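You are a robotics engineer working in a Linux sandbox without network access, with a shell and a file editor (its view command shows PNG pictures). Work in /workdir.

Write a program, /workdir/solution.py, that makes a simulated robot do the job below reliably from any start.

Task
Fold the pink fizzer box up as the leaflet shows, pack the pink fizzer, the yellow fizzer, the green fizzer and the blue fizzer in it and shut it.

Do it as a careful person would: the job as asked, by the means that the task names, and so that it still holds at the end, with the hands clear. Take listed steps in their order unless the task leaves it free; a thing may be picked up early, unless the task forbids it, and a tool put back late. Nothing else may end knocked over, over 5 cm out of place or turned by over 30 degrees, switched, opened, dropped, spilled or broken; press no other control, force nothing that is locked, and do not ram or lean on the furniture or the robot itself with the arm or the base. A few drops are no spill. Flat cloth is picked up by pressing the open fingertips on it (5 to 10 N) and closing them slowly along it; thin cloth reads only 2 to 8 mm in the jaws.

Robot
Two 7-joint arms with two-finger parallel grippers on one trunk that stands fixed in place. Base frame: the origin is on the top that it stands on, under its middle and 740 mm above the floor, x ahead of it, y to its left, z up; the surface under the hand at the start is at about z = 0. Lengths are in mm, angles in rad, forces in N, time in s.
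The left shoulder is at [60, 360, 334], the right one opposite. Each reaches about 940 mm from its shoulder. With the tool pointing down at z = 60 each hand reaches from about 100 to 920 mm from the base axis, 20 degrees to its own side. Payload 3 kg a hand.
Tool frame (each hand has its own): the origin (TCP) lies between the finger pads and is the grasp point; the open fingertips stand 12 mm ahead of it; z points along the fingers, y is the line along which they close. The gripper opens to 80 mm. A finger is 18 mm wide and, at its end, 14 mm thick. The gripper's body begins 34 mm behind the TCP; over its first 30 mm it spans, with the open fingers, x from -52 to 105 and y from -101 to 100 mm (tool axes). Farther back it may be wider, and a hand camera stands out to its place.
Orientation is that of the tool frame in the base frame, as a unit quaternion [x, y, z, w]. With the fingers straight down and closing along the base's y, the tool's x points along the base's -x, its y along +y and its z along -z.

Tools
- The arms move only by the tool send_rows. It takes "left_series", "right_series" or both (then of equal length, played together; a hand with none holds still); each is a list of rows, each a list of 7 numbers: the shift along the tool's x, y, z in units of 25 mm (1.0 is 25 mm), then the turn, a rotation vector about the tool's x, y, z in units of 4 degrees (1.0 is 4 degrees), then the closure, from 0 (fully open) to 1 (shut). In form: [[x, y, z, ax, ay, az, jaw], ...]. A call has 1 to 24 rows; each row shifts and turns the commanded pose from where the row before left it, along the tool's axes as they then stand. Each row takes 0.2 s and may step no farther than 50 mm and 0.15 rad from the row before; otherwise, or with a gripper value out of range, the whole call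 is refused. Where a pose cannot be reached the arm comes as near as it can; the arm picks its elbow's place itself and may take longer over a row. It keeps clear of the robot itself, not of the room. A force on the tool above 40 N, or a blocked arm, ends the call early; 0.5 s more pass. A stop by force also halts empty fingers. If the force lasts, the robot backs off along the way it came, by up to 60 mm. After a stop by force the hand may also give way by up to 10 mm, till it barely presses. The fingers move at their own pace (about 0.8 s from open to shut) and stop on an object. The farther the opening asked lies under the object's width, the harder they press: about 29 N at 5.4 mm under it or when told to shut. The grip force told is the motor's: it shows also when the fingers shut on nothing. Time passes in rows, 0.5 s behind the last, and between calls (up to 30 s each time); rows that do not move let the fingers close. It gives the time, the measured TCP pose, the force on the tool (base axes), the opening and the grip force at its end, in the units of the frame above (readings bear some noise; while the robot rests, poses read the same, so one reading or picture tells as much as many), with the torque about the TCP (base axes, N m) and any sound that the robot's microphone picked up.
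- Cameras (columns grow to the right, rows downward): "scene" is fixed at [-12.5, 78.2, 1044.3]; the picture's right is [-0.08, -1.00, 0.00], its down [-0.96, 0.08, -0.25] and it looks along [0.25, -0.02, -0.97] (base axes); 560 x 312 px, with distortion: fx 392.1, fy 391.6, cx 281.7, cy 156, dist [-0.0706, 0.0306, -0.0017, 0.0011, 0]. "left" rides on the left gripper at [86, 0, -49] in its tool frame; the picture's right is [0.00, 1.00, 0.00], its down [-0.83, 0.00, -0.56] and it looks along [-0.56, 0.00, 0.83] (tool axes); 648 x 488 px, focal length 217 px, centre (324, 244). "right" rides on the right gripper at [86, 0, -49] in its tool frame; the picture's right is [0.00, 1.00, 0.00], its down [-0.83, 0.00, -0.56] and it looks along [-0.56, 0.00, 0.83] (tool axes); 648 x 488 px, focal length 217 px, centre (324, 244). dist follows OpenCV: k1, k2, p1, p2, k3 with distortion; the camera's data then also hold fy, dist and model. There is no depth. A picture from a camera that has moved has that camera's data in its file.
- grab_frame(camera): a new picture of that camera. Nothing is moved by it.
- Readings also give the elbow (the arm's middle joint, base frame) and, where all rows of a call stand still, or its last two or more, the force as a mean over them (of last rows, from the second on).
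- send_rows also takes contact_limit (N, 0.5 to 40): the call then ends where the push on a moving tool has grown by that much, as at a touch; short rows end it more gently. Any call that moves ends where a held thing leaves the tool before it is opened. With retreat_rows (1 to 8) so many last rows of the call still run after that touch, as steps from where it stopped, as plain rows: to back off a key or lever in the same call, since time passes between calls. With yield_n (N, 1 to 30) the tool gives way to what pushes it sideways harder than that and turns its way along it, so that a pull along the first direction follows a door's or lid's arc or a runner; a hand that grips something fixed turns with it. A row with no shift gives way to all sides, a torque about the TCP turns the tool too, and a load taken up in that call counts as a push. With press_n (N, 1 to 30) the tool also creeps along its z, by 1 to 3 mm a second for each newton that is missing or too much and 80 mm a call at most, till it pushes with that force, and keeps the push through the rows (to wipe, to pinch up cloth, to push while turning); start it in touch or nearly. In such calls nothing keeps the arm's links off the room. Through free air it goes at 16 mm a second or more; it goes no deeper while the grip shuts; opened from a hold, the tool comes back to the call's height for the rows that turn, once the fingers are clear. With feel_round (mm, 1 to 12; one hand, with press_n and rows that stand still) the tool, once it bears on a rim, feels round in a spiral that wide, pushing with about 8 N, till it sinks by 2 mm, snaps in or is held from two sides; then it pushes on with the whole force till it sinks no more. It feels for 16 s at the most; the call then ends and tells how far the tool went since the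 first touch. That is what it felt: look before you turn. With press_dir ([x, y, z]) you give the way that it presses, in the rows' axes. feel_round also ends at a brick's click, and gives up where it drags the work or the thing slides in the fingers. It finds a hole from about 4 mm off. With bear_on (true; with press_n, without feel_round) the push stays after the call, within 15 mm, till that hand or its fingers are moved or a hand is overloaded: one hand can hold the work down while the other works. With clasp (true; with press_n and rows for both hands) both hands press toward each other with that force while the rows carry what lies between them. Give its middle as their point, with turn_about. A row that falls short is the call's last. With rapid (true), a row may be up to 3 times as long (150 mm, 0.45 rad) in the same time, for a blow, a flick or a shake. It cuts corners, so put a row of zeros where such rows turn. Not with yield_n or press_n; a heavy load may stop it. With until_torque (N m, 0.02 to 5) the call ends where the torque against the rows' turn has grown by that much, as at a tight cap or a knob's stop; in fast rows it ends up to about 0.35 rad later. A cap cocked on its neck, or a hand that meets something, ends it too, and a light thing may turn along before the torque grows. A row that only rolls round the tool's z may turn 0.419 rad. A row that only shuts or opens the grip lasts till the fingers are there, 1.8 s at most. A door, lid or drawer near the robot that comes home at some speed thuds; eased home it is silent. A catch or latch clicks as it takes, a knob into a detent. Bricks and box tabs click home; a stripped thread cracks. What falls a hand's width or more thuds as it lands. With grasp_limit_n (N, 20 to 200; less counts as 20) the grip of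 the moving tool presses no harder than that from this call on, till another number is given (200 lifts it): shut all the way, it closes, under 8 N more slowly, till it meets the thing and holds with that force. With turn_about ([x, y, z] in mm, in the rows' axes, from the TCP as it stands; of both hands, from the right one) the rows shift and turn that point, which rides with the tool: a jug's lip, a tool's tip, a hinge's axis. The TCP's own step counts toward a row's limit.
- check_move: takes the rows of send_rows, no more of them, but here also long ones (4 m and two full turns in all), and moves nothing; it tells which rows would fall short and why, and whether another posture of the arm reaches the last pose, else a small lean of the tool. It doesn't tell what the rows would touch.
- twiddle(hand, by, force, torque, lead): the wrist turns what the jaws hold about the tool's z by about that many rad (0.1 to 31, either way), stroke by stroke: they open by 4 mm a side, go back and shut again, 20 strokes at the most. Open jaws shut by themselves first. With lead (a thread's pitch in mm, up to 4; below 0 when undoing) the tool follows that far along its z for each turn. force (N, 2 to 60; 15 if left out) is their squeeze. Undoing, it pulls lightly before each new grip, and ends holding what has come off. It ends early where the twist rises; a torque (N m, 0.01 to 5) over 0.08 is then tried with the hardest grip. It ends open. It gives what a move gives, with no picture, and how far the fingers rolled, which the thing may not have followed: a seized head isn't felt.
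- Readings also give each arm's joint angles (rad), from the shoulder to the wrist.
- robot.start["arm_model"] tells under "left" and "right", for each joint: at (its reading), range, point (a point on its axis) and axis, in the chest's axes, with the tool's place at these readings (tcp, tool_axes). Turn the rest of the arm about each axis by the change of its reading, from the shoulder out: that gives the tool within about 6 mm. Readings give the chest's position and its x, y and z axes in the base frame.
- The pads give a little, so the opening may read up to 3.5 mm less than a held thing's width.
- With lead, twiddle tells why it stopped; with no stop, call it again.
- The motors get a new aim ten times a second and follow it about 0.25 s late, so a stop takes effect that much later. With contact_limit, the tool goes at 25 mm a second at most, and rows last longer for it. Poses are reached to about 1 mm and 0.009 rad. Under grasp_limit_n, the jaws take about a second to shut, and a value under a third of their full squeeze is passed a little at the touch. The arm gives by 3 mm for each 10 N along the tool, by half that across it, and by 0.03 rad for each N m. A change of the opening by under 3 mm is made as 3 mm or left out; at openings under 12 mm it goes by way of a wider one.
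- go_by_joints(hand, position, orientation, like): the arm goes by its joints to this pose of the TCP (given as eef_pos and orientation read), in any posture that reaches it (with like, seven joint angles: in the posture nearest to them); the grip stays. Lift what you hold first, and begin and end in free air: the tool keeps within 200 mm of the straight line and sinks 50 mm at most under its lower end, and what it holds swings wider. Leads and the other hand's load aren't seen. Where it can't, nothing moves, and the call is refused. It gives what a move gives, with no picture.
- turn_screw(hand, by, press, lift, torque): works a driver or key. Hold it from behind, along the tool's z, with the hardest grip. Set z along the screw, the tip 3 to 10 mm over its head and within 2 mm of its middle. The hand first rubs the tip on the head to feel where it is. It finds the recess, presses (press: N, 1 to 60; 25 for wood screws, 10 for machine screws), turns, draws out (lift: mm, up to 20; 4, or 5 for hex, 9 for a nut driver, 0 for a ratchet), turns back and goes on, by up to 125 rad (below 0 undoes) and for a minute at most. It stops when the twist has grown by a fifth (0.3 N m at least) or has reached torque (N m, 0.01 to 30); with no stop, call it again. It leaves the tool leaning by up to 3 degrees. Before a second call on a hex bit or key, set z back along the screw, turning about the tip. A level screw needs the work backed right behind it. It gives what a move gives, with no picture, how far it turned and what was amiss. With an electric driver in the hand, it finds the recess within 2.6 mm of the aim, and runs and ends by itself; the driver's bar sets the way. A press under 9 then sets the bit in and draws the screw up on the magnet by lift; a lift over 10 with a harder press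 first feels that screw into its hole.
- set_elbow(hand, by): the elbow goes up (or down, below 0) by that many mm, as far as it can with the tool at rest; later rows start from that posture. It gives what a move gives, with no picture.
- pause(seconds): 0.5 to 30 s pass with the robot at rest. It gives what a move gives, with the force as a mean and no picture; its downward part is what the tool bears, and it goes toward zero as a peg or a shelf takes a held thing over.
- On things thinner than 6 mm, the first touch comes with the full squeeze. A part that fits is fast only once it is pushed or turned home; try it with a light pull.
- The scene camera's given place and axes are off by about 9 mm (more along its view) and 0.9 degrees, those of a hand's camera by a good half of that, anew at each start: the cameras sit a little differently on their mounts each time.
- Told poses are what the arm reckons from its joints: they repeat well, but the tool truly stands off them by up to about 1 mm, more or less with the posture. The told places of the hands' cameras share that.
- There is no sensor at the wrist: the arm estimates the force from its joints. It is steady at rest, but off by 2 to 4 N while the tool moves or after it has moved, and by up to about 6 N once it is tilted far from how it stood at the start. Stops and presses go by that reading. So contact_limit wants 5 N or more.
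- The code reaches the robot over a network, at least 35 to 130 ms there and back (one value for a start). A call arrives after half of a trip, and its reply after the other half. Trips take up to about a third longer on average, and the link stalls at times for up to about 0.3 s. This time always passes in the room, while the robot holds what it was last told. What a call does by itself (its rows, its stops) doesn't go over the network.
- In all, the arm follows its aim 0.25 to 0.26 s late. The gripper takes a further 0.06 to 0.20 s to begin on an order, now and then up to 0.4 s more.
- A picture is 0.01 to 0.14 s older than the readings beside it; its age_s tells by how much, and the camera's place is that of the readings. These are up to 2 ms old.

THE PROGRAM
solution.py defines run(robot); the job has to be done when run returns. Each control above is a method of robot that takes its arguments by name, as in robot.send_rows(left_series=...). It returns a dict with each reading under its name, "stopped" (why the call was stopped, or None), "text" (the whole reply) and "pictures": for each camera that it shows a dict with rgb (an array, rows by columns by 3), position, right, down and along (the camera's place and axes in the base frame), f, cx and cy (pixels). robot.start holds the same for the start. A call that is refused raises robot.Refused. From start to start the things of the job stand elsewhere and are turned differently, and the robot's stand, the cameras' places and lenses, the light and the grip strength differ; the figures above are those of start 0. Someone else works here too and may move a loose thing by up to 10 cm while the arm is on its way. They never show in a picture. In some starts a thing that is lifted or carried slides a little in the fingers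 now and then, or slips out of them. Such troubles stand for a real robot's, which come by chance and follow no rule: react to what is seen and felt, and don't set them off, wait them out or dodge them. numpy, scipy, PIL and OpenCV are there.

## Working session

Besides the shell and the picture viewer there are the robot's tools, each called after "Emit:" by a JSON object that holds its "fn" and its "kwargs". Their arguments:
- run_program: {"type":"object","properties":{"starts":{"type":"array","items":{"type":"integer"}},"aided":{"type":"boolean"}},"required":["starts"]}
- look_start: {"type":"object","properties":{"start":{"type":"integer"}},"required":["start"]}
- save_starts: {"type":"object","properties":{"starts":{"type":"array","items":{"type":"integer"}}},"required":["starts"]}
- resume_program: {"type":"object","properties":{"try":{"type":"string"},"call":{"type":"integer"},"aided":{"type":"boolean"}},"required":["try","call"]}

Start 0 reads:
time_s: 0.0
left_eef_pos: [475.9, 474.2, 324.5]
left_orientation: [0.0, 1.0, 0.0, 0.0]
left_ft_force: [0.0, 0.0, 0.0]
left_wrist_torque: [0.0, 0.0, 0.0]
left_width: 80.0
left_gripper_force: 0.0
left_joint angles: [-0.272, -0.34, 0.003, 2.456, 0.002, 1.026, -0.269]
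left_elbow: [33.0, 352.1, 659.2]
right_eef_pos: [518.1, 44.6, 339.4]
right_orientation: [0.0, 1.0, 0.0, 0.0]
right_ft_force: [0.0, 0.0, 0.0]
right_wrist_torque: [0.0, 0.0, 0.0]
right_width: 80.0
right_gripper_force: 0.0
right_joint angles: [0.648, 0.185, 0.082, 1.81, -0.016, 1.147, 0.735]
right_elbow: [166.8, -270.9, 628.8]
chest position: [-0.0, 0.1, 333.9]
chest axes: [[1.0, 0.0, 0.0], [0.0, 1.0, 0.0], [0.0, 0.0, 1.0]]
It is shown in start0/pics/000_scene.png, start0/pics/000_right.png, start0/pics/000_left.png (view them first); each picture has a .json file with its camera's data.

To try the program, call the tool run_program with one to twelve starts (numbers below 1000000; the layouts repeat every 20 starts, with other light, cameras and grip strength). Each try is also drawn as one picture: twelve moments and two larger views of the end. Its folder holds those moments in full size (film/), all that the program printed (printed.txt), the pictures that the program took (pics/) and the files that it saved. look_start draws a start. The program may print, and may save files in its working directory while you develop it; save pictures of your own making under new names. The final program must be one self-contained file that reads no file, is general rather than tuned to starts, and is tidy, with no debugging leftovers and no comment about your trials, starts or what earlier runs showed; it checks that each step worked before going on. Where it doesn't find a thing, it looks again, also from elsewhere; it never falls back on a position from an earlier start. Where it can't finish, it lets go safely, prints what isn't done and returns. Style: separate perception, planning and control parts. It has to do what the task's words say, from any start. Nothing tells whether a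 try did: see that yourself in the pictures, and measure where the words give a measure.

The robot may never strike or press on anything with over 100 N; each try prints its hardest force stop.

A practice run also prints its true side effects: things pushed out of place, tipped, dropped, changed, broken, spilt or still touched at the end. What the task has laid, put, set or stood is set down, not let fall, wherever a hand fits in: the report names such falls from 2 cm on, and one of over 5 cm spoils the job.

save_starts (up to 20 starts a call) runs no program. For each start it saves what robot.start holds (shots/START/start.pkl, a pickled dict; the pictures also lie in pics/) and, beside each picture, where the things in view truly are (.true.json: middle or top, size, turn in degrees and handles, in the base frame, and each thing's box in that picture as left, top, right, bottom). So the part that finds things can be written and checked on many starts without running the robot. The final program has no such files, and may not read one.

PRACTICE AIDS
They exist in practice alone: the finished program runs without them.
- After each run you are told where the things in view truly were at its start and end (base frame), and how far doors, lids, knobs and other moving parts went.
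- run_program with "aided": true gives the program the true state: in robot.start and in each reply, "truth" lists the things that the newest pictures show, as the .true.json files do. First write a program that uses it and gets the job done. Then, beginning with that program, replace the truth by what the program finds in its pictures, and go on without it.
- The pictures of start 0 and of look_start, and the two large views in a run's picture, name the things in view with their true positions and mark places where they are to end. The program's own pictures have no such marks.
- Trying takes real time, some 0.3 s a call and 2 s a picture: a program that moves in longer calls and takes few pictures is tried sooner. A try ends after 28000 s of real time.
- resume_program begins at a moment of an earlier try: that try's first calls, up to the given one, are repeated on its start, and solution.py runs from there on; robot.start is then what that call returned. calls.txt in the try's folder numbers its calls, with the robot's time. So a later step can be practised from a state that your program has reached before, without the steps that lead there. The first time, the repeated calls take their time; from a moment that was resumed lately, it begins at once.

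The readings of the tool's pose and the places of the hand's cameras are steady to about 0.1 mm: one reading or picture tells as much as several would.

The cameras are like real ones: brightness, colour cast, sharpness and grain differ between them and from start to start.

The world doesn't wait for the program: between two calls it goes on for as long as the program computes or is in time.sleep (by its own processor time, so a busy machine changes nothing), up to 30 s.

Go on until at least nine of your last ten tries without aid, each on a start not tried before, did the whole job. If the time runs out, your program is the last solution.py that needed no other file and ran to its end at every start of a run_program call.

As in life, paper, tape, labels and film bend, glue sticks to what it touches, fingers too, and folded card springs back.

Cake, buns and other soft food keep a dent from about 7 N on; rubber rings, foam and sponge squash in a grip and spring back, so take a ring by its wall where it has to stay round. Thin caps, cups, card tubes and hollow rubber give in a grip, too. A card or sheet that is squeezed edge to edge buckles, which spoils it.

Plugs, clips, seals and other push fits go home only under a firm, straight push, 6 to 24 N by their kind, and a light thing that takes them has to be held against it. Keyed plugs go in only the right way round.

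```bash
cd /workdir && ls -laR . | head -50 && cat start0/pics/*.json && nproc && free -g && python3 --version
```

```text
.:
total 16
drwxr-xr-x  4 agent agent 4096 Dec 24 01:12 .
drwxr-xr-x 22 root  root  4096 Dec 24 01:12 ..
drwxr-xr-x  2 agent agent 4096 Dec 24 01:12 pics
drwxr-xr-x  3 agent agent 4096 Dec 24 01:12 start0

./pics:
total 8
drwxr-xr-x 2 agent agent 4096 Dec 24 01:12 .
drwxr-xr-x 4 agent agent 4096 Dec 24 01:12 ..

./start0:
total 12
drwxr-xr-x 3 agent agent 4096 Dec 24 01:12 .
drwxr-xr-x 4 agent agent 4096 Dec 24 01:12 ..
drwxr-xr-x 2 agent agent 4096 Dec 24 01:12 pics

./start0/pics:
total 1068
drwxr-xr-x 2 agent agent   4096 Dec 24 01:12 .
drwxr-xr-x 3 agent agent   4096 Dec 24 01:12 ..
-rw-r--r-- 1 agent agent    194 Jan  1  1970 000_left.json
-rw-r--r-- 1 agent agent 434383 Jan  1  1970 000_left.png
-rw-r--r-- 1 agent agent    189 Jan  1  1970 000_right.json
-rw-r--r-- 1 agent agent 343359 Jan  1  1970 000_right.png
-rw-r--r-- 1 agent agent    275 Jan  1  1970 000_scene.json
-rw-r--r-- 1 agent agent 286913 Jan  1  1970 000_scene.png
{"position": [390.8, 474.0, 372.8], "right": [-0.0017, 1.0, -0.0018], "down": [0.8268, 0.0024, 0.5625], "along": [0.5625, -0.0005, -0.8269], "f": 216.7, "cx": 324.0, "cy": 244.0, "age_s": 0.026}{"position": [432.6, 43.6, 388.6], "right": [-0.0016, 1.0, -0.0012], "down": [0.827, 0.002, 0.5621], "along": [0.5621, -0.0002, -0.827], "f": 216.7, "cx": 324.0, "cy": 244.0, "age_s": 0.02}{"position": [-12.5, 78.2, 1044.3], "right": [-0.0807, -0.9967, 0.0], "down": [-0.9646, 0.0781, -0.2519], "along": [0.2511, -0.0203, -0.9678], "f": 392.1, "cx": 281.7, "cy": 156.0, "fy": 391.6, "dist": [-0.0706, 0.0306, -0.0017, 0.0011, 0], "model": "radial", "age_s": 0.038}2
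               total        used        free      shared  buff/cache   available
Mem:               3           0           3           0           0           3
Swap:              0           0           0
Python 3.13.15
```

View /workdir/start0/pics/000_scene.png

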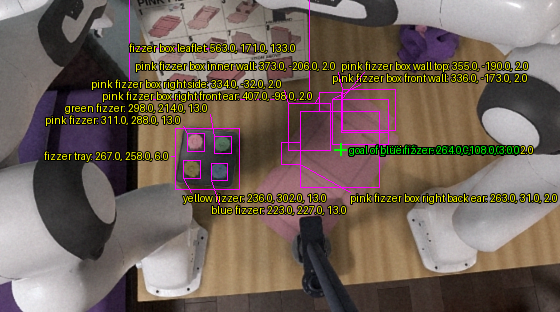

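View /workdir/start0/pics/000_right.png

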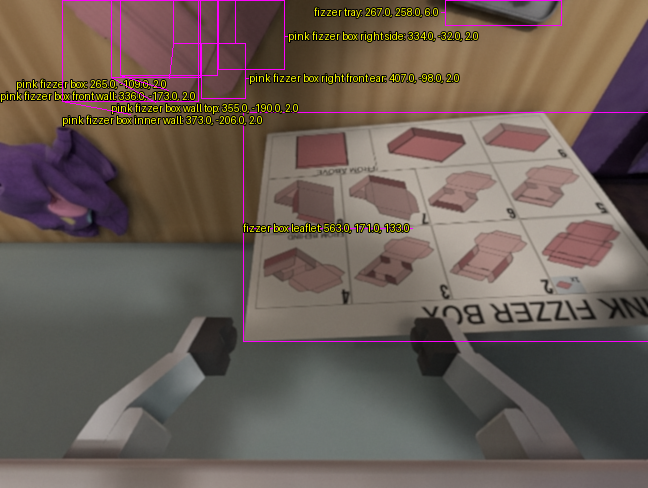

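View /workdir/start0/pics/000_left.png

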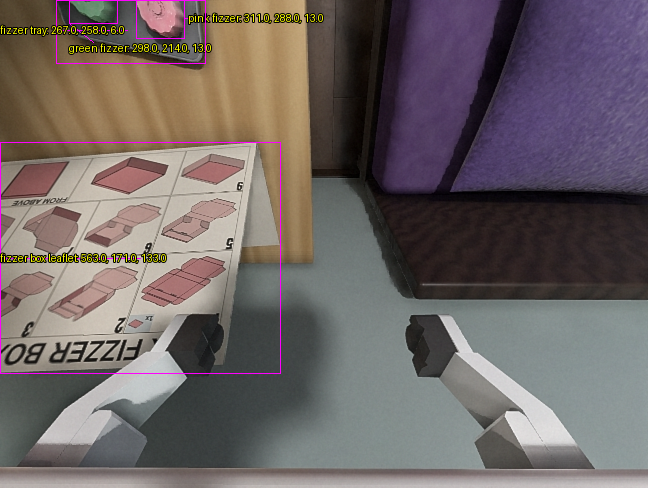

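Emit:
{"fn": "save_starts", "kwargs": {"starts": [0,1,2,3,4,5,6,7,8,9,10,11,12,13,14,15,16,17,18,19]}}

```text
shots/0: start.pkl, pics/000_scene.true.json, pics/000_right.true.json, pics/000_left.true.json
shots/1: start.pkl, pics/000_scene.true.json, pics/000_right.true.json, pics/000_left.true.json
shots/2: start.pkl, pics/000_scene.true.json, pics/000_right.true.json, pics/000_left.true.json
shots/3: start.pkl, pics/000_scene.true.json, pics/000_right.true.json, pics/000_left.true.json
shots/4: start.pkl, pics/000_scene.true.json, pics/000_right.true.json, pics/000_left.true.json
shots/5: start.pkl, pics/000_scene.true.json, pics/000_right.true.json, pics/000_left.true.json
shots/6: start.pkl, pics/000_scene.true.json, pics/000_right.true.json, pics/000_left.true.json
shots/7: start.pkl, pics/000_scene.true.json, pics/000_right.true.json, pics/000_left.true.json
shots/8: start.pkl, pics/000_scene.true.json, pics/000_right.true.json, pics/000_left.true.json
shots/9: start.pkl, pics/000_scene.true.json, pics/000_right.true.json, pics/000_left.true.json
shots/10: start.pkl, pics/000_scene.true.json, pics/000_right.true.json, pics/000_left.true.json
shots/11: start.pkl, pics/000_scene.true.json, pics/000_right.true.json, pics/000_left.true.json
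shots/12: start.pkl, pics/000_scene.true.json, pics/000_right.true.json, pics/000_left.true.json
shots/13: start.pkl, pics/000_scene.true.json, pics/000_right.true.json, pics/000_left.true.json
shots/14: start.pkl, pics/000_scene.true.json, pics/000_right.true.json, pics/000_left.true.json
shots/15: start.pkl, pics/000_scene.true.json, pics/000_right.true.json, pics/000_left.true.json
shots/16: start.pkl, pics/000_scene.true.json, pics/000_right.true.json, pics/000_left.true.json
shots/17: start.pkl, pics/000_scene.true.json, pics/000_right.true.json, pics/000_left.true.json
shots/18: start.pkl, pics/000_scene.true.json, pics/000_right.true.json, pics/000_left.true.json
shots/19: start.pkl, pics/000_scene.true.json, pics/000_right.true.json, pics/000_left.true.json
```

```bash
cd /workdir && ls -R shots/0 && python3 -c "
import json,pickle
for c in ['scene','right','left']:
    d=json.load(open(f'shots/0/pics/000_{c}.true.json'))
    print(c,type(d))
    if isinstance(d,dict):
        for k,v in d.items(): print(k,v)
    else:
        for v in d: print(v)
s=pickle.load(open('shots/0/start.pkl','rb'))
for k,v in s.items():
    if k!='pictures': print(k,v)
for k,v in s['pictures'].items():
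    print(k,{a:(b if a!='rgb' else b.shape) for a,b in v.items()})
"; pip list 2>/dev/null
```

```text
shots/0:
pics
start.pkl

shots/0/pics:
000_left.json
000_left.png
000_left.true.json
000_right.json
000_right.png
000_right.true.json
000_scene.json
000_scene.png
000_scene.true.json
scene <class 'dict'>
time_s 0.0
things [{'name': 'pink fizzer box', 'centre': [265.0, -109.0, 2.0], 'size': [163.0, 148.0, 3.0], 'yaw': 48.0, 'tilt': 0, 'foot_top_z': [0.0, 3.0], 'box': [300, 111, 379, 187]}, {'name': 'pink fizzer', 'centre': [311.0, 288.0, 13.0], 'size': [44.0, 44.0, 17.0], 'yaw': 170.0, 'tilt': 0, 'foot_top_z': [4.0, 21.0], 'box': [187, 133, 204, 151]}, {'name': 'pink fizzer box inside', 'top': [264.0, -108.0, 3.0], 'size': [136.0, 111.0], 'yaw': 48.0}, {'name': 'yellow fizzer', 'centre': [236.0, 302.0, 13.0], 'size': [44.0, 44.0, 17.0], 'yaw': 170.0, 'tilt': 0, 'foot_top_z': [4.0, 21.0], 'box': [183, 160, 200, 178]}, {'name': 'green fizzer', 'centre': [298.0, 214.0, 13.0], 'size': [44.0, 44.0, 17.0], 'yaw': 170.0, 'tilt': 0, 'foot_top_z': [4.0, 21.0], 'box': [214, 136, 231, 153]}, {'name': 'blue fizzer', 'centre': [223.0, 227.0, 13.0], 'size': [44.0, 44.0, 17.0], 'yaw': 170.0, 'tilt': 0, 'foot_top_z': [4.0, 21.0], 'box': [211, 163, 227, 180]}, {'name': 'fizzer box leaflet', 'centre': [563.0, 171.0, 133.0], 'size': [420.0, 193.0, 265.0], 'yaw': -86.0, 'tilt': 0, 'foot_top_z': [0.0, 265.0], 'box': [129, -6, 309, 99]}, {'name': 'pink fizzer box right front ear', 'centre': [407.0, -98.0, 2.0], 'handles': [[419.0, -115.0, 2.0]], 'moves': 'turns', 'axis': [-0.67, -0.74, 0.0], 'pivot': [387.0, -79.0, 2.0], 'now': -0.0, 'shut_open': [90.0, 0.0], 'box': [319, 92, 341, 111]}, {'name': 'pink fizzer box right side', 'centre': [334.0, -32.0, 2.0], 'moves': 'turns', 'axis': [0.74, -0.67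, 0.0], 'pivot': [319.0, -48.0, 2.0], 'now': 0.0, 'shut_open': [90.0, 0.0], 'box': [288, 103, 330, 150]}, {'name': 'pink fizzer box right back ear', 'centre': [263.0, 31.0, 2.0], 'handles': [[247.0, 40.0, 2.0]], 'moves': 'turns', 'axis': [0.67, 0.74, 0.0], 'pivot': [282.0, 15.0, 2.0], 'now': 0.0, 'shut_open': [90.0, 0.0], 'box': [281, 142, 300, 164]}, {'name': 'fizzer tray', 'centre': [267.0, 258.0, 6.0], 'size': [160.0, 160.0, 11.0], 'yaw': 170.0, 'tilt': 0, 'foot_top_z': [0.0, 11.0], 'box': [175, 128, 239, 189]}, {'name': 'pink fizzer box front wall', 'centre': [336.0, -173.0, 2.0], 'moves': 'turns', 'axis': [-0.67, -0.74, 0.0], 'pivot': [320.0, -159.0, 2.0], 'now': -0.0, 'shut_open': [90.0, 0.0], 'box': [332, 99, 388, 144]}, {'name': 'pink fizzer box wall top', 'centre': [355.0, -190.0, 2.0], 'moves': 'turns', 'axis': [-0.67, -0.74, 0.0], 'pivot': [352.0, -187.0, 2.0], 'now': -0.0, 'shut_open': [90.0, 0.0], 'box': [341, 99, 388, 132]}, {'name': 'pink fizzer box inner wall', 'centre': [373.0, -206.0, 2.0], 'handles': [[383.0, -215.0, 2.0]], 'moves': 'turns', 'axis': [-0.67, -0.74, 0.0], 'pivot': [357.0, -192.0, 2.0], 'now': 0.0, 'shut_open': [90.0, 0.0], 'box': [342, 89, 395, 130]}]
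right <class 'dict'>
time_s 0.0
things [{'name': 'pink fizzer box', 'centre': [265.0, -109.0, 2.0], 'size': [163.0, 148.0, 3.0], 'yaw': 48.0, 'tilt': 0, 'foot_top_z': [0.0, 3.0], 'box': [173, 0, 235, 43]}, {'name': 'pink fizzer', 'centre': [311.0, 288.0, 13.0], 'size': [44.0, 44.0, 17.0], 'yaw': 170.0, 'tilt': 0, 'foot_top_z': [4.0, 21.0]}, {'name': 'pink fizzer box inside', 'top': [264.0, -108.0, 3.0], 'size': [136.0, 111.0], 'yaw': 48.0}, {'name': 'yellow fizzer', 'centre': [236.0, 302.0, 13.0], 'size': [44.0, 44.0, 17.0], 'yaw': 170.0, 'tilt': 0, 'foot_top_z': [4.0, 21.0]}, {'name': 'green fizzer', 'centre': [298.0, 214.0, 13.0], 'size': [44.0, 44.0, 17.0], 'yaw': 170.0, 'tilt': 0, 'foot_top_z': [4.0, 21.0]}, {'name': 'blue fizzer', 'centre': [223.0, 227.0, 13.0], 'size': [44.0, 44.0, 17.0], 'yaw': 170.0, 'tilt': 0, 'foot_top_z': [4.0, 21.0]}, {'name': 'fizzer box leaflet', 'centre': [563.0, 171.0, 133.0], 'size': [420.0, 193.0, 265.0], 'yaw': -86.0, 'tilt': 0, 'foot_top_z': [0.0, 265.0], 'box': [243, 112, 648, 341]}, {'name': 'pink fizzer box right front ear', 'centre': [407.0, -98.0, 2.0], 'handles': [[419.0, -115.0, 2.0]], 'moves': 'turns', 'axis': [-0.67, -0.74, 0.0], 'pivot': [387.0, -79.0, 2.0], 'now': -0.0, 'shut_open': [90.0, 0.0], 'box': [201, 43, 245, 98]}, {'name': 'pink fizzer box right side', 'centre': [334.0, -32.0, 2.0], 'moves': 'turns', 'axis': [0.74, -0.67, 0.0], 'pivot': [319.0, -48.0, 2.0], 'now': 0.0, 'shut_open': [90.0, 0.0], 'box': [218, 0, 284, 69]}, {'name': 'pink fizzer box right back ear', 'centre': [263.0, 31.0, 2.0], 'handles': [[247.0, 40.0, 2.0]], 'moves': 'turns', 'axis': [0.67, 0.74, 0.0], 'pivot': [282.0, 15.0, 2.0], 'now': 0.0, 'shut_open': [90.0, 0.0]}, {'name': 'fizzer tray', 'centre': [267.0, 258.0, 6.0], 'size': [160.0, 160.0, 11.0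], 'yaw': 170.0, 'tilt': 0, 'foot_top_z': [0.0, 11.0], 'box': [445, 0, 561, 25]}, {'name': 'pink fizzer box front wall', 'centre': [336.0, -173.0, 2.0], 'moves': 'turns', 'axis': [-0.67, -0.74, 0.0], 'pivot': [320.0, -159.0, 2.0], 'now': -0.0, 'shut_open': [90.0, 0.0], 'box': [120, 0, 217, 75]}, {'name': 'pink fizzer box wall top', 'centre': [355.0, -190.0, 2.0], 'moves': 'turns', 'axis': [-0.67, -0.74, 0.0], 'pivot': [352.0, -187.0, 2.0], 'now': -0.0, 'shut_open': [90.0, 0.0], 'box': [111, 0, 200, 77]}, {'name': 'pink fizzer box inner wall', 'centre': [373.0, -206.0, 2.0], 'handles': [[383.0, -215.0, 2.0]], 'moves': 'turns', 'axis': [-0.67, -0.74, 0.0], 'pivot': [357.0, -192.0, 2.0], 'now': 0.0, 'shut_open': [90.0, 0.0], 'box': [62, 0, 198, 101]}]
left <class 'dict'>
time_s 0.0
things [{'name': 'pink fizzer box', 'centre': [265.0, -109.0, 2.0], 'size': [163.0, 148.0, 3.0], 'yaw': 48.0, 'tilt': 0, 'foot_top_z': [0.0, 3.0]}, {'name': 'pink fizzer', 'centre': [311.0, 288.0, 13.0], 'size': [44.0, 44.0, 17.0], 'yaw': 170.0, 'tilt': 0, 'foot_top_z': [4.0, 21.0], 'box': [136, 0, 184, 38]}, {'name': 'pink fizzer box inside', 'top': [264.0, -108.0, 3.0], 'size': [136.0, 111.0], 'yaw': 48.0}, {'name': 'yellow fizzer', 'centre': [236.0, 302.0, 13.0], 'size': [44.0, 44.0, 17.0], 'yaw': 170.0, 'tilt': 0, 'foot_top_z': [4.0, 21.0]}, {'name': 'green fizzer', 'centre': [298.0, 214.0, 13.0], 'size': [44.0, 44.0, 17.0], 'yaw': 170.0, 'tilt': 0, 'foot_top_z': [4.0, 21.0], 'box': [69, 0, 117, 23]}, {'name': 'blue fizzer', 'centre': [223.0, 227.0, 13.0], 'size': [44.0, 44.0, 17.0], 'yaw': 170.0, 'tilt': 0, 'foot_top_z': [4.0, 21.0]}, {'name': 'fizzer box leaflet', 'centre': [563.0, 171.0, 133.0], 'size': [420.0, 193.0, 265.0], 'yaw': -86.0, 'tilt': 0, 'foot_top_z': [0.0, 265.0], 'box': [0,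 142, 280, 373]}, {'name': 'pink fizzer box right front ear', 'centre': [407.0, -98.0, 2.0], 'handles': [[419.0, -115.0, 2.0]], 'moves': 'turns', 'axis': [-0.67, -0.74, 0.0], 'pivot': [387.0, -79.0, 2.0], 'now': -0.0, 'shut_open': [90.0, 0.0]}, {'name': 'pink fizzer box right side', 'centre': [334.0, -32.0, 2.0], 'moves': 'turns', 'axis': [0.74, -0.67, 0.0], 'pivot': [319.0, -48.0, 2.0], 'now': 0.0, 'shut_open': [90.0, 0.0]}, {'name': 'pink fizzer box right back ear', 'centre': [263.0, 31.0, 2.0], 'handles': [[247.0, 40.0, 2.0]], 'moves': 'turns', 'axis': [0.67, 0.74, 0.0], 'pivot': [282.0, 15.0, 2.0], 'now': 0.0, 'shut_open': [90.0, 0.0]}, {'name': 'fizzer tray', 'centre': [267.0, 258.0, 6.0], 'size': [160.0, 160.0, 11.0], 'yaw': 170.0, 'tilt': 0, 'foot_top_z': [0.0, 11.0], 'box': [56, 0, 205, 63]}, {'name': 'pink fizzer box front wall', 'centre': [336.0, -173.0, 2.0], 'moves': 'turns', 'axis': [-0.67, -0.74, 0.0], 'pivot': [320.0, -159.0, 2.0], 'now': -0.0, 'shut_open': [90.0, 0.0]}, {'name': 'pink fizzer box wall top', 'centre': [355.0, -190.0, 2.0], 'moves': 'turns', 'axis': [-0.67, -0.74, 0.0], 'pivot': [352.0, -187.0, 2.0], 'now': -0.0, 'shut_open': [90.0, 0.0]}, {'name': 'pink fizzer box inner wall', 'centre': [373.0, -206.0, 2.0], 'handles': [[383.0, -215.0, 2.0]], 'moves': 'turns', 'axis': [-0.67, -0.74, 0.0], 'pivot': [357.0, -192.0, 2.0], 'now': 0.0, 'shut_open': [90.0, 0.0]}]
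stopped None
text time_s: 0.0
left_eef_pos: [475.9, 474.2, 324.5]
left_orientation: [0.0, 1.0, 0.0, 0.0]
left_ft_force: [0.0, 0.0, 0.0]
left_wrist_torque: [0.0, 0.0, 0.0]
left_width: 80.0
left_gripper_force: 0.0
left_joint angles: [-0.272, -0.34, 0.003, 2.456, 0.002, 1.026, -0.269]
left_elbow: [33.0, 352.1, 659.2]
right_eef_pos: [518.1, 44.6, 339.4]
right_orientation: [0.0, 1.0, 0.0, 0.0]
right_ft_force: [0.0, 0.0, 0.0]
right_wrist_torque: [0.0, 0.0, 0.0]
right_width: 80.0
right_gripper_force: 0.0
right_joint angles: [0.648, 0.185, 0.082, 1.81, -0.016, 1.147, 0.735]
right_elbow: [166.8, -270.9, 628.8]
chest position: [-0.0, 0.1, 333.9]
chest axes: [[1.0, 0.0, 0.0], [0.0, 1.0, 0.0], [0.0, 0.0, 1.0]]
time_s 0.0
left_eef_pos [475.9, 474.2, 324.5]
left_orientation [0.0, 1.0, 0.0, 0.0]
left_ft_force [0.0, 0.0, 0.0]
left_wrist_torque [0.0, 0.0, 0.0]
left_width 80.0
left_gripper_force 0.0
left_joint angles [-0.272, -0.34, 0.003, 2.456, 0.002, 1.026, -0.269]
left_elbow [33.0, 352.1, 659.2]
right_eef_pos [518.1, 44.6, 339.4]
right_orientation [0.0, 1.0, 0.0, 0.0]
right_ft_force [0.0, 0.0, 0.0]
right_wrist_torque [0.0, 0.0, 0.0]
right_width 80.0
right_gripper_force 0.0
right_joint angles [0.648, 0.185, 0.082, 1.81, -0.016, 1.147, 0.735]
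right_elbow [166.8, -270.9, 628.8]
chest position [-0.0, 0.1, 333.9]
chest axes [[1.0, 0.0, 0.0], [0.0, 1.0, 0.0], [0.0, 0.0, 1.0]]
arm_model {'left': {'at': [-0.27192, -0.34104, 0.00401, 2.45568, 0.00157, 1.02678, -0.26861], 'range': [[-2.86234, 2.86234], [-1.72788, 1.72788], [-2.86234, 2.86234], [0.10472, 3.03687], [-2.86234, 2.86234], [-0.57596, 3.12414], [-3.64774, 2.07694]], 'point': [[60.0, 360.0, 0.0], [60.0, 360.0, 0.0], [-41.8, 331.6, 297.8], [33.2, 352.2, 325.4], [391.1, 450.7, 197.4], [391.1, 450.7, 197.4], [476.0, 474.1, 90.4]], 'axis': [[0.0, 0.0, -1.0], [-0.2686, 0.9632, 0.0], [0.3222, 0.0899, -0.9424], [-0.2649, 0.9643, 0.0014], [-0.825, -0.2274, 0.5174], [-0.2657, 0.9641, 0.0], [-0.0003, -0.0001, 1.0]], 'slides': [False, False, False, False, False, False, False], 'tcp': [476.0, 474.1, -9.6], 'tool_axes': [[-1.0, -0.0003, -0.0003], [-0.0003, 1.0, 0.0001], [0.0003, 0.0001, -1.0]]}, 'right': {'at': [0.64804, 0.1857, 0.08116, 1.81008, -0.01641, 1.14633, 0.73443], 'range': [[-2.86234, 2.86234], [-1.72788, 1.72788], [-2.86234, 2.86234], [0.10472, 3.03687], [-2.86234, 2.86234], [-0.57596, 3.12414], [-3.64774, 2.07694]], 'point': [[60.0, -360.0, 0.0], [60.0, -360.0, 0.0], [106.5, -324.8, 310.6], [166.9, -270.7, 295.4], [452.7, -14.4, 212.5], [452.7, -14.4, 212.5], [518.0, 44.6, 105.5]], 'axis': [[0.0, 0.0, 1.0], [-0.6036, 0.7973, 0.0], [0.1472, 0.1114, 0.9828], [-0.6652, 0.7465, 0.015], [0.6763, 0.6108, -0.4118], [-0.6703, 0.7421, 0.0001], [0.0, 0.0001, -1.0]], 'slides': [False, False, False, False, False, False, False], 'tcp': [518.0, 44.6, 5.5], 'tool_axes': [[-1.0, -0.0001, 0.0], [-0.0001, 1.0, 0.0001], [0.0, 0.0001, -1.0]]}}
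scene {'position': array([ -12.5,   78.2, 1044.3]), 'right': array([-0.0807, -0.9967,  0.    ]), 'down': array([-0.9646,  0.0781, -0.2519]), 'along': array([ 0.2511, -0.0203, -0.9678]), 'f': 392.1, 'cx': 281.7, 'cy': 156.0, 'fy': 391.6, 'dist': array([-0.0706,  0.0306, -0.0017,  0.0011,  0.    ]), 'model': 'radial', 'age_s': 0.038, 'rgb': (312, 560, 3)}
right {'position': array([432.6,  43.6, 388.6]), 'right': array([-0.0016,  1.    , -0.0012]), 'down': array([0.827 , 0.002 , 0.5621]), 'along': array([ 5.621e-01, -2.000e-04, -8.270e-01]), 'f': 216.7, 'cx': 324.0, 'cy': 244.0, 'age_s': 0.02, 'rgb': (488, 648, 3)}
left {'position': array([390.8, 474. , 372.8]), 'right': array([-0.0017,  1.    , -0.0018]), 'down': array([0.8268, 0.0024, 0.5625]), 'along': array([ 5.625e-01, -5.000e-04, -8.269e-01]), 'f': 216.7, 'cx': 324.0, 'cy': 244.0, 'age_s': 0.026, 'rgb': (488, 648, 3)}
```

```bash
cd /workdir && mkdir -p w && python3 -c "
import cv2,numpy as np
ims=[cv2.imread(f'shots/{i}/pics/000_scene.png') for i in range(20)]
print([i.shape for i in ims])
ims=[cv2.resize(i,(560,312)) for i in ims]
for i,m in enumerate(ims): cv2.putText(m,str(i),(5,25),0,0.9,(0,255,255),2)
cv2.imwrite('w/a.png',np.vstack([np.hstack(ims[r*3:r*3+3]) for r in range(4)]))
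ims.append(ims[0]*0)
cv2.imwrite('w/b.png',np.vstack([np.hstack(ims[r*3:r*3+3]) for r in range(4,7)]))
"
```

```text
[(312, 560, 3), (312, 560, 3), (312, 560, 3), (312, 560, 3), (312, 560, 3), (312, 560, 3), (312, 560, 3), (312, 560, 3), (312, 560, 3), (312, 560, 3), (312, 560, 3), (312, 560, 3), (312, 560, 3), (312, 560, 3), (312, 560, 3), (312, 560, 3), (312, 560, 3), (312, 560, 3), (312, 560, 3), (312, 560, 3)]
```

View /workdir/w/a.png

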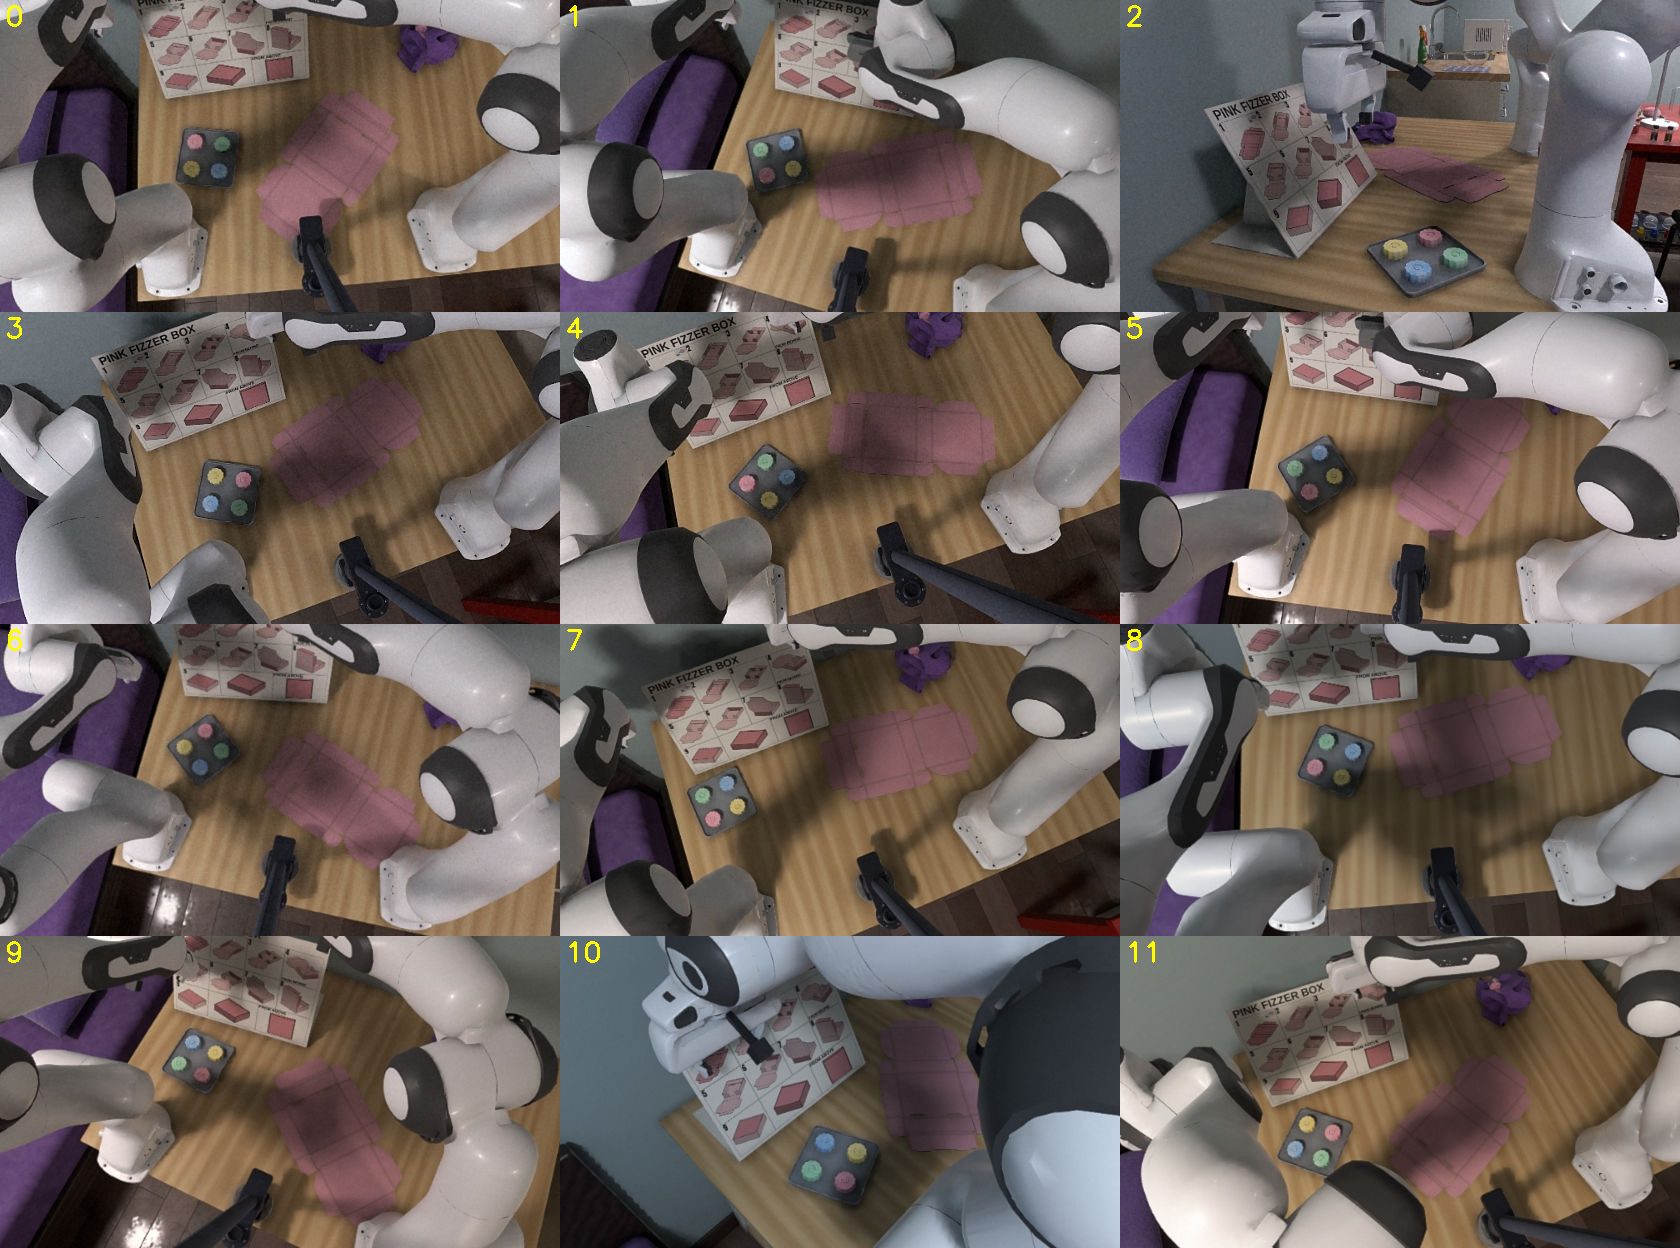

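View /workdir/w/b.png

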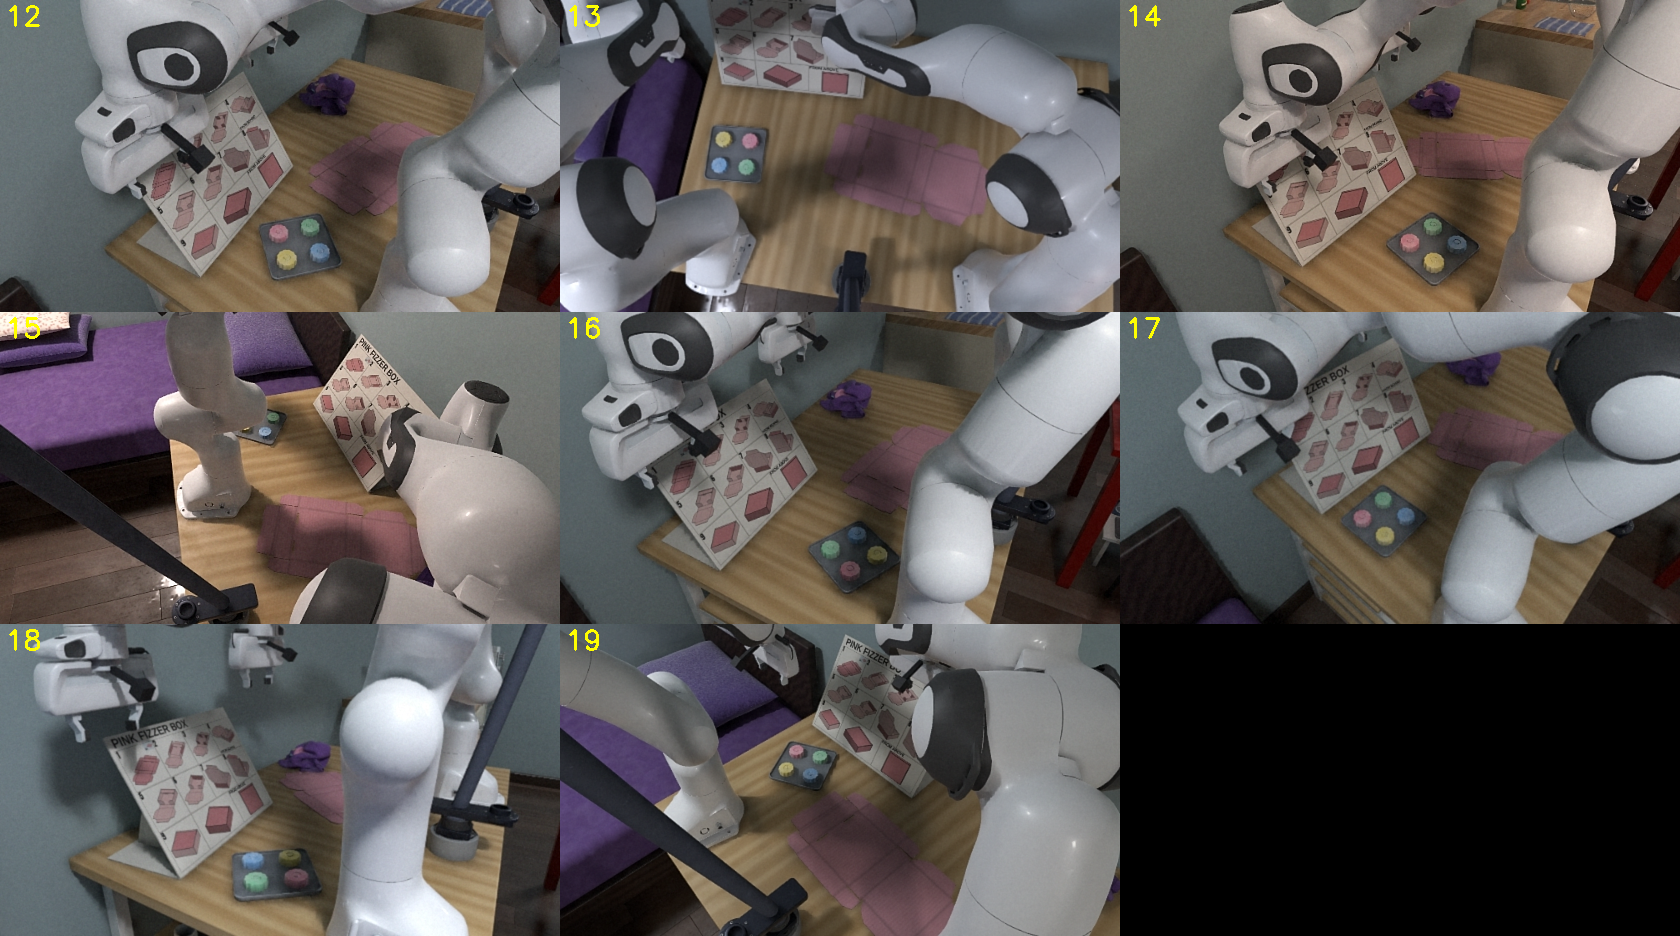

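```bash
cd /workdir && python3 -c "
import json,pickle,numpy as np
names=set()
for i in range(20):
    T={}
    for c in ['scene','right','left']:
        for t in json.load(open(f'shots/{i}/pics/000_{c}.true.json'))['things']: T[t['name']]=t
    names|=set(T)
    b=T['pink fizzer box'];fw=T.get('pink fizzer box front wall')
    d=np.array(fw['pivot'])-b['centre']
    s=pickle.load(open(f'shots/{i}/start.pkl','rb'))
    print(i,b['centre'][:2],b['size'],b['yaw'],'front dir %.0f'%np.degrees(np.arctan2(d[1],d[0])),'%.1f'%np.linalg.norm(d),T['pink fizzer box inside']['size'],'tray',T['fizzer tray']['centre'][:2],T['fizzer tray']['yaw'],'leaf',T['fizzer box leaflet']['centre'][:2],T['fizzer box leaflet']['yaw'],T['pink fizzer']['size'],s['left_eef_pos'],s['right_eef_pos'],s['pictures']['scene']['position'], s['chest position'])
print(names)
"; python3 -c "
import pkgutil;print([m.name for m in pkgutil.iter_modules() if 'site-packages' in str(m.module_finder)])"; which gcc g++ clang
```

```text
0 [265.0, -109.0] [163.0, 148.0, 3.0] 48.0 front dir -42 74.3 [136.0, 111.0] tray [267.0, 258.0] 170.0 leaf [563.0, 171.0] -86.0 [44.0, 44.0, 17.0] [475.9, 474.2, 324.5] [518.1, 44.6, 339.4] [ -12.5   78.2 1044.3] [-0.0, 0.1, 333.9]
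['OpenGL', 'PIL', 'absl', 'etils', 'fsspec', 'glfw', 'importlib_resources', 'mujoco', 'numpy', 'scipy', 'typing_extensions', 'zipp']Traceback (most recent call last):
  File "<string>", line 12, in <module>
    print(i,b['centre'][:2],b['size'],b['yaw'],'front dir %.0f'%np.degrees(np.arctan2(d[1],d[0])),'%.1f'%np.linalg.norm(d),T['pink fizzer box inside']['size'],'tray',T['fizzer tray']['centre'][:2],T['fizzer tray']['yaw'],'leaf',T['fizzer box leaflet']['centre'][:2],T['fizzer box leaflet']['yaw'],T['pink fizzer']['size'],s['left_eef_pos'],s['right_eef_pos'],s['pictures']['scene']['position'], s['chest position'])
                                                                                                                                                                      ~^^^^^^^^^^^^^^^
KeyError: 'fizzer tray'
which: no gcc in (/usr/local/sbin:/usr/local/bin:/usr/sbin:/usr/bin:/sbin:/bin)
which: no g++ in (/usr/local/sbin:/usr/local/bin:/usr/sbin:/usr/bin:/sbin:/bin)
which: no clang in (/usr/local/sbin:/usr/local/bin:/usr/sbin:/usr/bin:/sbin:/bin)
```

```bash
cd /workdir && python3 -c "
import json,pickle,numpy as np
names=set()
for i in range(20):
    T={}
    for c in ['scene','right','left']:
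        for t in json.load(open(f'shots/{i}/pics/000_{c}.true.json'))['things']: T[t['name']]=t
    names|=set(T)
    b=T['pink fizzer box'];fw=T.get('pink fizzer box front wall')
    d=np.array(fw['pivot'])-b['centre'] if fw else np.zeros(3)
    s=pickle.load(open(f'shots/{i}/start.pkl','rb'))
    fz=np.mean([T[c+' fizzer']['centre'] for c in 'pink yellow green blue'.split()],0)
    L=T.get('fizzer box leaflet',{})
    print(i,b['centre'][:2],b['size'],b['yaw'],'front dir %.0f'%np.degrees(np.arctan2(d[1],d[0])),'%.1f'%np.linalg.norm(d),T['pink fizzer box inside']['size'],'tray',fz,'leaf',L.get('centre'),L.get('yaw'),T['pink fizzer']['size'],s['left_eef_pos'],s['right_eef_pos'],s['pictures']['scene']['position'], len(T))
print(names)
import mujoco,cv2,scipy;print(mujoco.__version__,cv2.__version__,scipy.__version__,np.__version__)
"
```

```text
0 [265.0, -109.0] [163.0, 148.0, 3.0] 48.0 front dir -42 74.3 [136.0, 111.0] tray [267.   257.75  13.  ] leaf [563.0, 171.0, 133.0] -86.0 [44.0, 44.0, 17.0] [475.9, 474.2, 324.5] [518.1, 44.6, 339.4] [ -12.5   78.2 1044.3] 14
1 [313.0, -117.0] [163.0, 148.0, 3.0] 25.0 front dir -64 74.2 [136.0, 111.0] tray [255.75 282.75  13.  ] leaf [572.0, 153.0, 133.0] -87.0 [44.0, 44.0, 17.0] [457.5, 471.6, 321.8] [483.8, 37.5, 239.2] [  18.4   18.9 1067. ] 16
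2 [314.0, -41.0] [163.0, 148.0, 3.0] -126.0 front dir 144 74.4 [136.0, 111.0] tray [286.75 360.    13.  ] leaf [592.0, 205.0, 133.0] -92.0 [44.0, 44.0, 17.0] [371.3, 447.2, 265.6] [556.3, 62.3, 297.0] [175.3 930.5 392. ] 16
3 [323.0, -66.0] [163.0, 148.0, 3.0] -164.0 front dir 106 74.0 [136.0, 111.0] tray [299.25 242.75  13.  ] leaf [591.0, 219.0, 133.0] -86.0 [44.0, 44.0, 17.0] [392.6, 491.9, 272.5] [544.2, -17.1, 270.8] [  43.2  176.1 1037.7] 16
4 [332.0, -112.0] [163.0, 148.0, 3.0] 158.0 front dir 68 74.5 [136.0, 111.0] tray [295. 246.  13.] leaf [571.0, 227.0, 133.0] -84.0 [44.0, 44.0, 17.0] [399.2, 391.5, 235.6] [513.7, 21.5, 297.4] [-75.5 138.8 984.9] 16
5 [275.0, -85.0] [163.0, 148.0, 3.0] -117.0 front dir 153 74.2 [136.0, 111.0] tray [237.75 278.25  13.  ] leaf [570.0, 179.0, 133.0] -92.0 [44.0, 44.0, 17.0] [457.1, 437.8, 314.5] [481.7, 61.5, 237.4] [  26.2   18.8 1021.6] 16
6 [234.0, -74.0] [163.0, 148.0, 3.0] 157.0 front dir 68 73.5 [136.0, 111.0] tray [269.5  284.25  13.  ] leaf [547.0, 188.0, 133.0] -81.0 [44.0, 44.0, 17.0] [335.5, 478.7, 273.0] [557.3, 48.7, 299.6] [  25.    -1.6 1086.2] 13
7 [337.0, -164.0] [163.0, 148.0, 3.0] 172.0 front dir 82 74.7 [136.0, 111.0] tray [369.  315.5  13. ] leaf [572.0, 154.0, 133.0] -90.0 [44.0, 44.0, 17.0] [479.7, 469.8, 295.3] [556.4, -61.5, 320.7] [  12.6   91.8 1063.2] 16
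8 [352.0, -74.0] [163.0, 148.0, 3.0] -167.0 front dir 102 74.7 [136.0, 111.0] tray [330.75 248.5   13.  ] leaf [579.0, 228.0, 133.0] -88.0 [44.0, 44.0, 17.0] [343.5, 408.3, 315.3] [522.3, 38.8, 259.7] [  23.5   95.4 1005.3] 16
9 [286.0, -79.0] [163.0, 148.0, 3.0] 140.0 front dir 50 74.5 [136.0, 111.0] tray [295.5 317.5  13. ] leaf [534.0, 269.0, 133.0] -84.0 [44.0, 44.0, 17.0] [391.8, 410.8, 251.5] [613.2, 59.0, 305.1] [ -22.8  -94.  1041.4] 14
10 [318.0, -70.0] [163.0, 148.0, 3.0] -134.0 front dir 0 0.0 [136.0, 111.0] tray [353.5 242.   13. ] leaf [604.0, 176.0, 133.0] -90.0 [44.0, 44.0, 17.0] [477.0, 345.1, 329.4] [514.7, -69.5, 337.7] [ 46.3 547.5 756.6] 16
11 [262.0, 1.0] [163.0, 148.0, 3.0] -154.0 front dir 0 0.0 [136.0, 111.0] tray [383.  348.5  13. ] leaf [623.0, 221.0, 133.0] -90.0 [44.0, 44.0, 17.0] [389.3, 547.7, 275.5] [553.7, 83.9, 325.9] [ -13.9  263.1 1008.3] 13
12 [292.0, -33.0] [163.0, 148.0, 3.0] 167.0 front dir 77 73.8 [136.0, 111.0] tray [319. 298.  13.] leaf [560.0, 285.0, 133.0] -86.0 [44.0, 44.0, 17.0] [436.1, 518.0, 337.1] [593.4, 48.5, 305.2] [ 35.2 781.5 724.6] 14
13 [327.0, -59.0] [163.0, 148.0, 3.0] 171.0 front dir 81 73.8 [136.0, 111.0] tray [291.5 368.5  13. ] leaf [599.0, 249.0, 133.0] -88.0 [44.0, 44.0, 17.0] [437.2, 537.8, 267.4] [550.0, 72.8, 241.4] [  51.1   49.5 1069.9] 16
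14 [400.0, -108.0] [163.0, 148.0, 3.0] 119.0 front dir 29 74.3 [136.0, 111.0] tray [288. 270.  13.] leaf [573.0, 259.0, 133.0] -95.0 [44.0, 44.0, 17.0] [485.0, 465.5, 261.7] [628.2, -38.9, 276.3] [ 39.9 785.9 653.2] 16
15 [282.0, 145.0] [163.0, 148.0, 3.0] -114.0 front dir 0 0.0 [136.0, 111.0] tray [215. 609.  13.] leaf None None [44.0, 44.0, 17.0] [68.7, 780.0, 310.1] [479.6, 74.5, 260.3] [  55.6 -229.1  880. ] 16
16 [298.0, -110.0] [163.0, 148.0, 3.0] 172.0 front dir 81 73.8 [136.0, 111.0] tray [267. 231.  13.] leaf [604.0, 203.0, 133.0] -90.0 [44.0, 44.0, 17.0] [475.3, 459.0, 343.5] [576.7, -14.1, 320.3] [ -5.3 761.3 700.4] 13
17 [325.0, -126.0] [163.0, 148.0, 3.0] 110.0 front dir 20 74.3 [136.0, 111.0] tray [360. 288.  13.] leaf [575.0, 168.0, 133.0] -92.0 [44.0, 44.0, 17.0] [441.0, 488.2, 343.6] [629.2, 20.3, 309.4] [-36.3 682.3 822. ] 13Traceback (most recent call last):
  File "<string>", line 14, in <module>
    print(i,b['centre'][:2],b['size'],b['yaw'],'front dir %.0f'%np.degrees(np.arctan2(d[1],d[0])),'%.1f'%np.linalg.norm(d),T['pink fizzer box inside']['size'],'tray',fz,'leaf',L.get('centre'),L.get('yaw'),T['pink fizzer']['size'],s['left_eef_pos'],s['right_eef_pos'],s['pictures']['scene']['position'], len(T))
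                                                                                                                           ~^^^^^^^^^^^^^^^^^^^^^^^^^^
KeyError: 'pink fizzer box inside'
```

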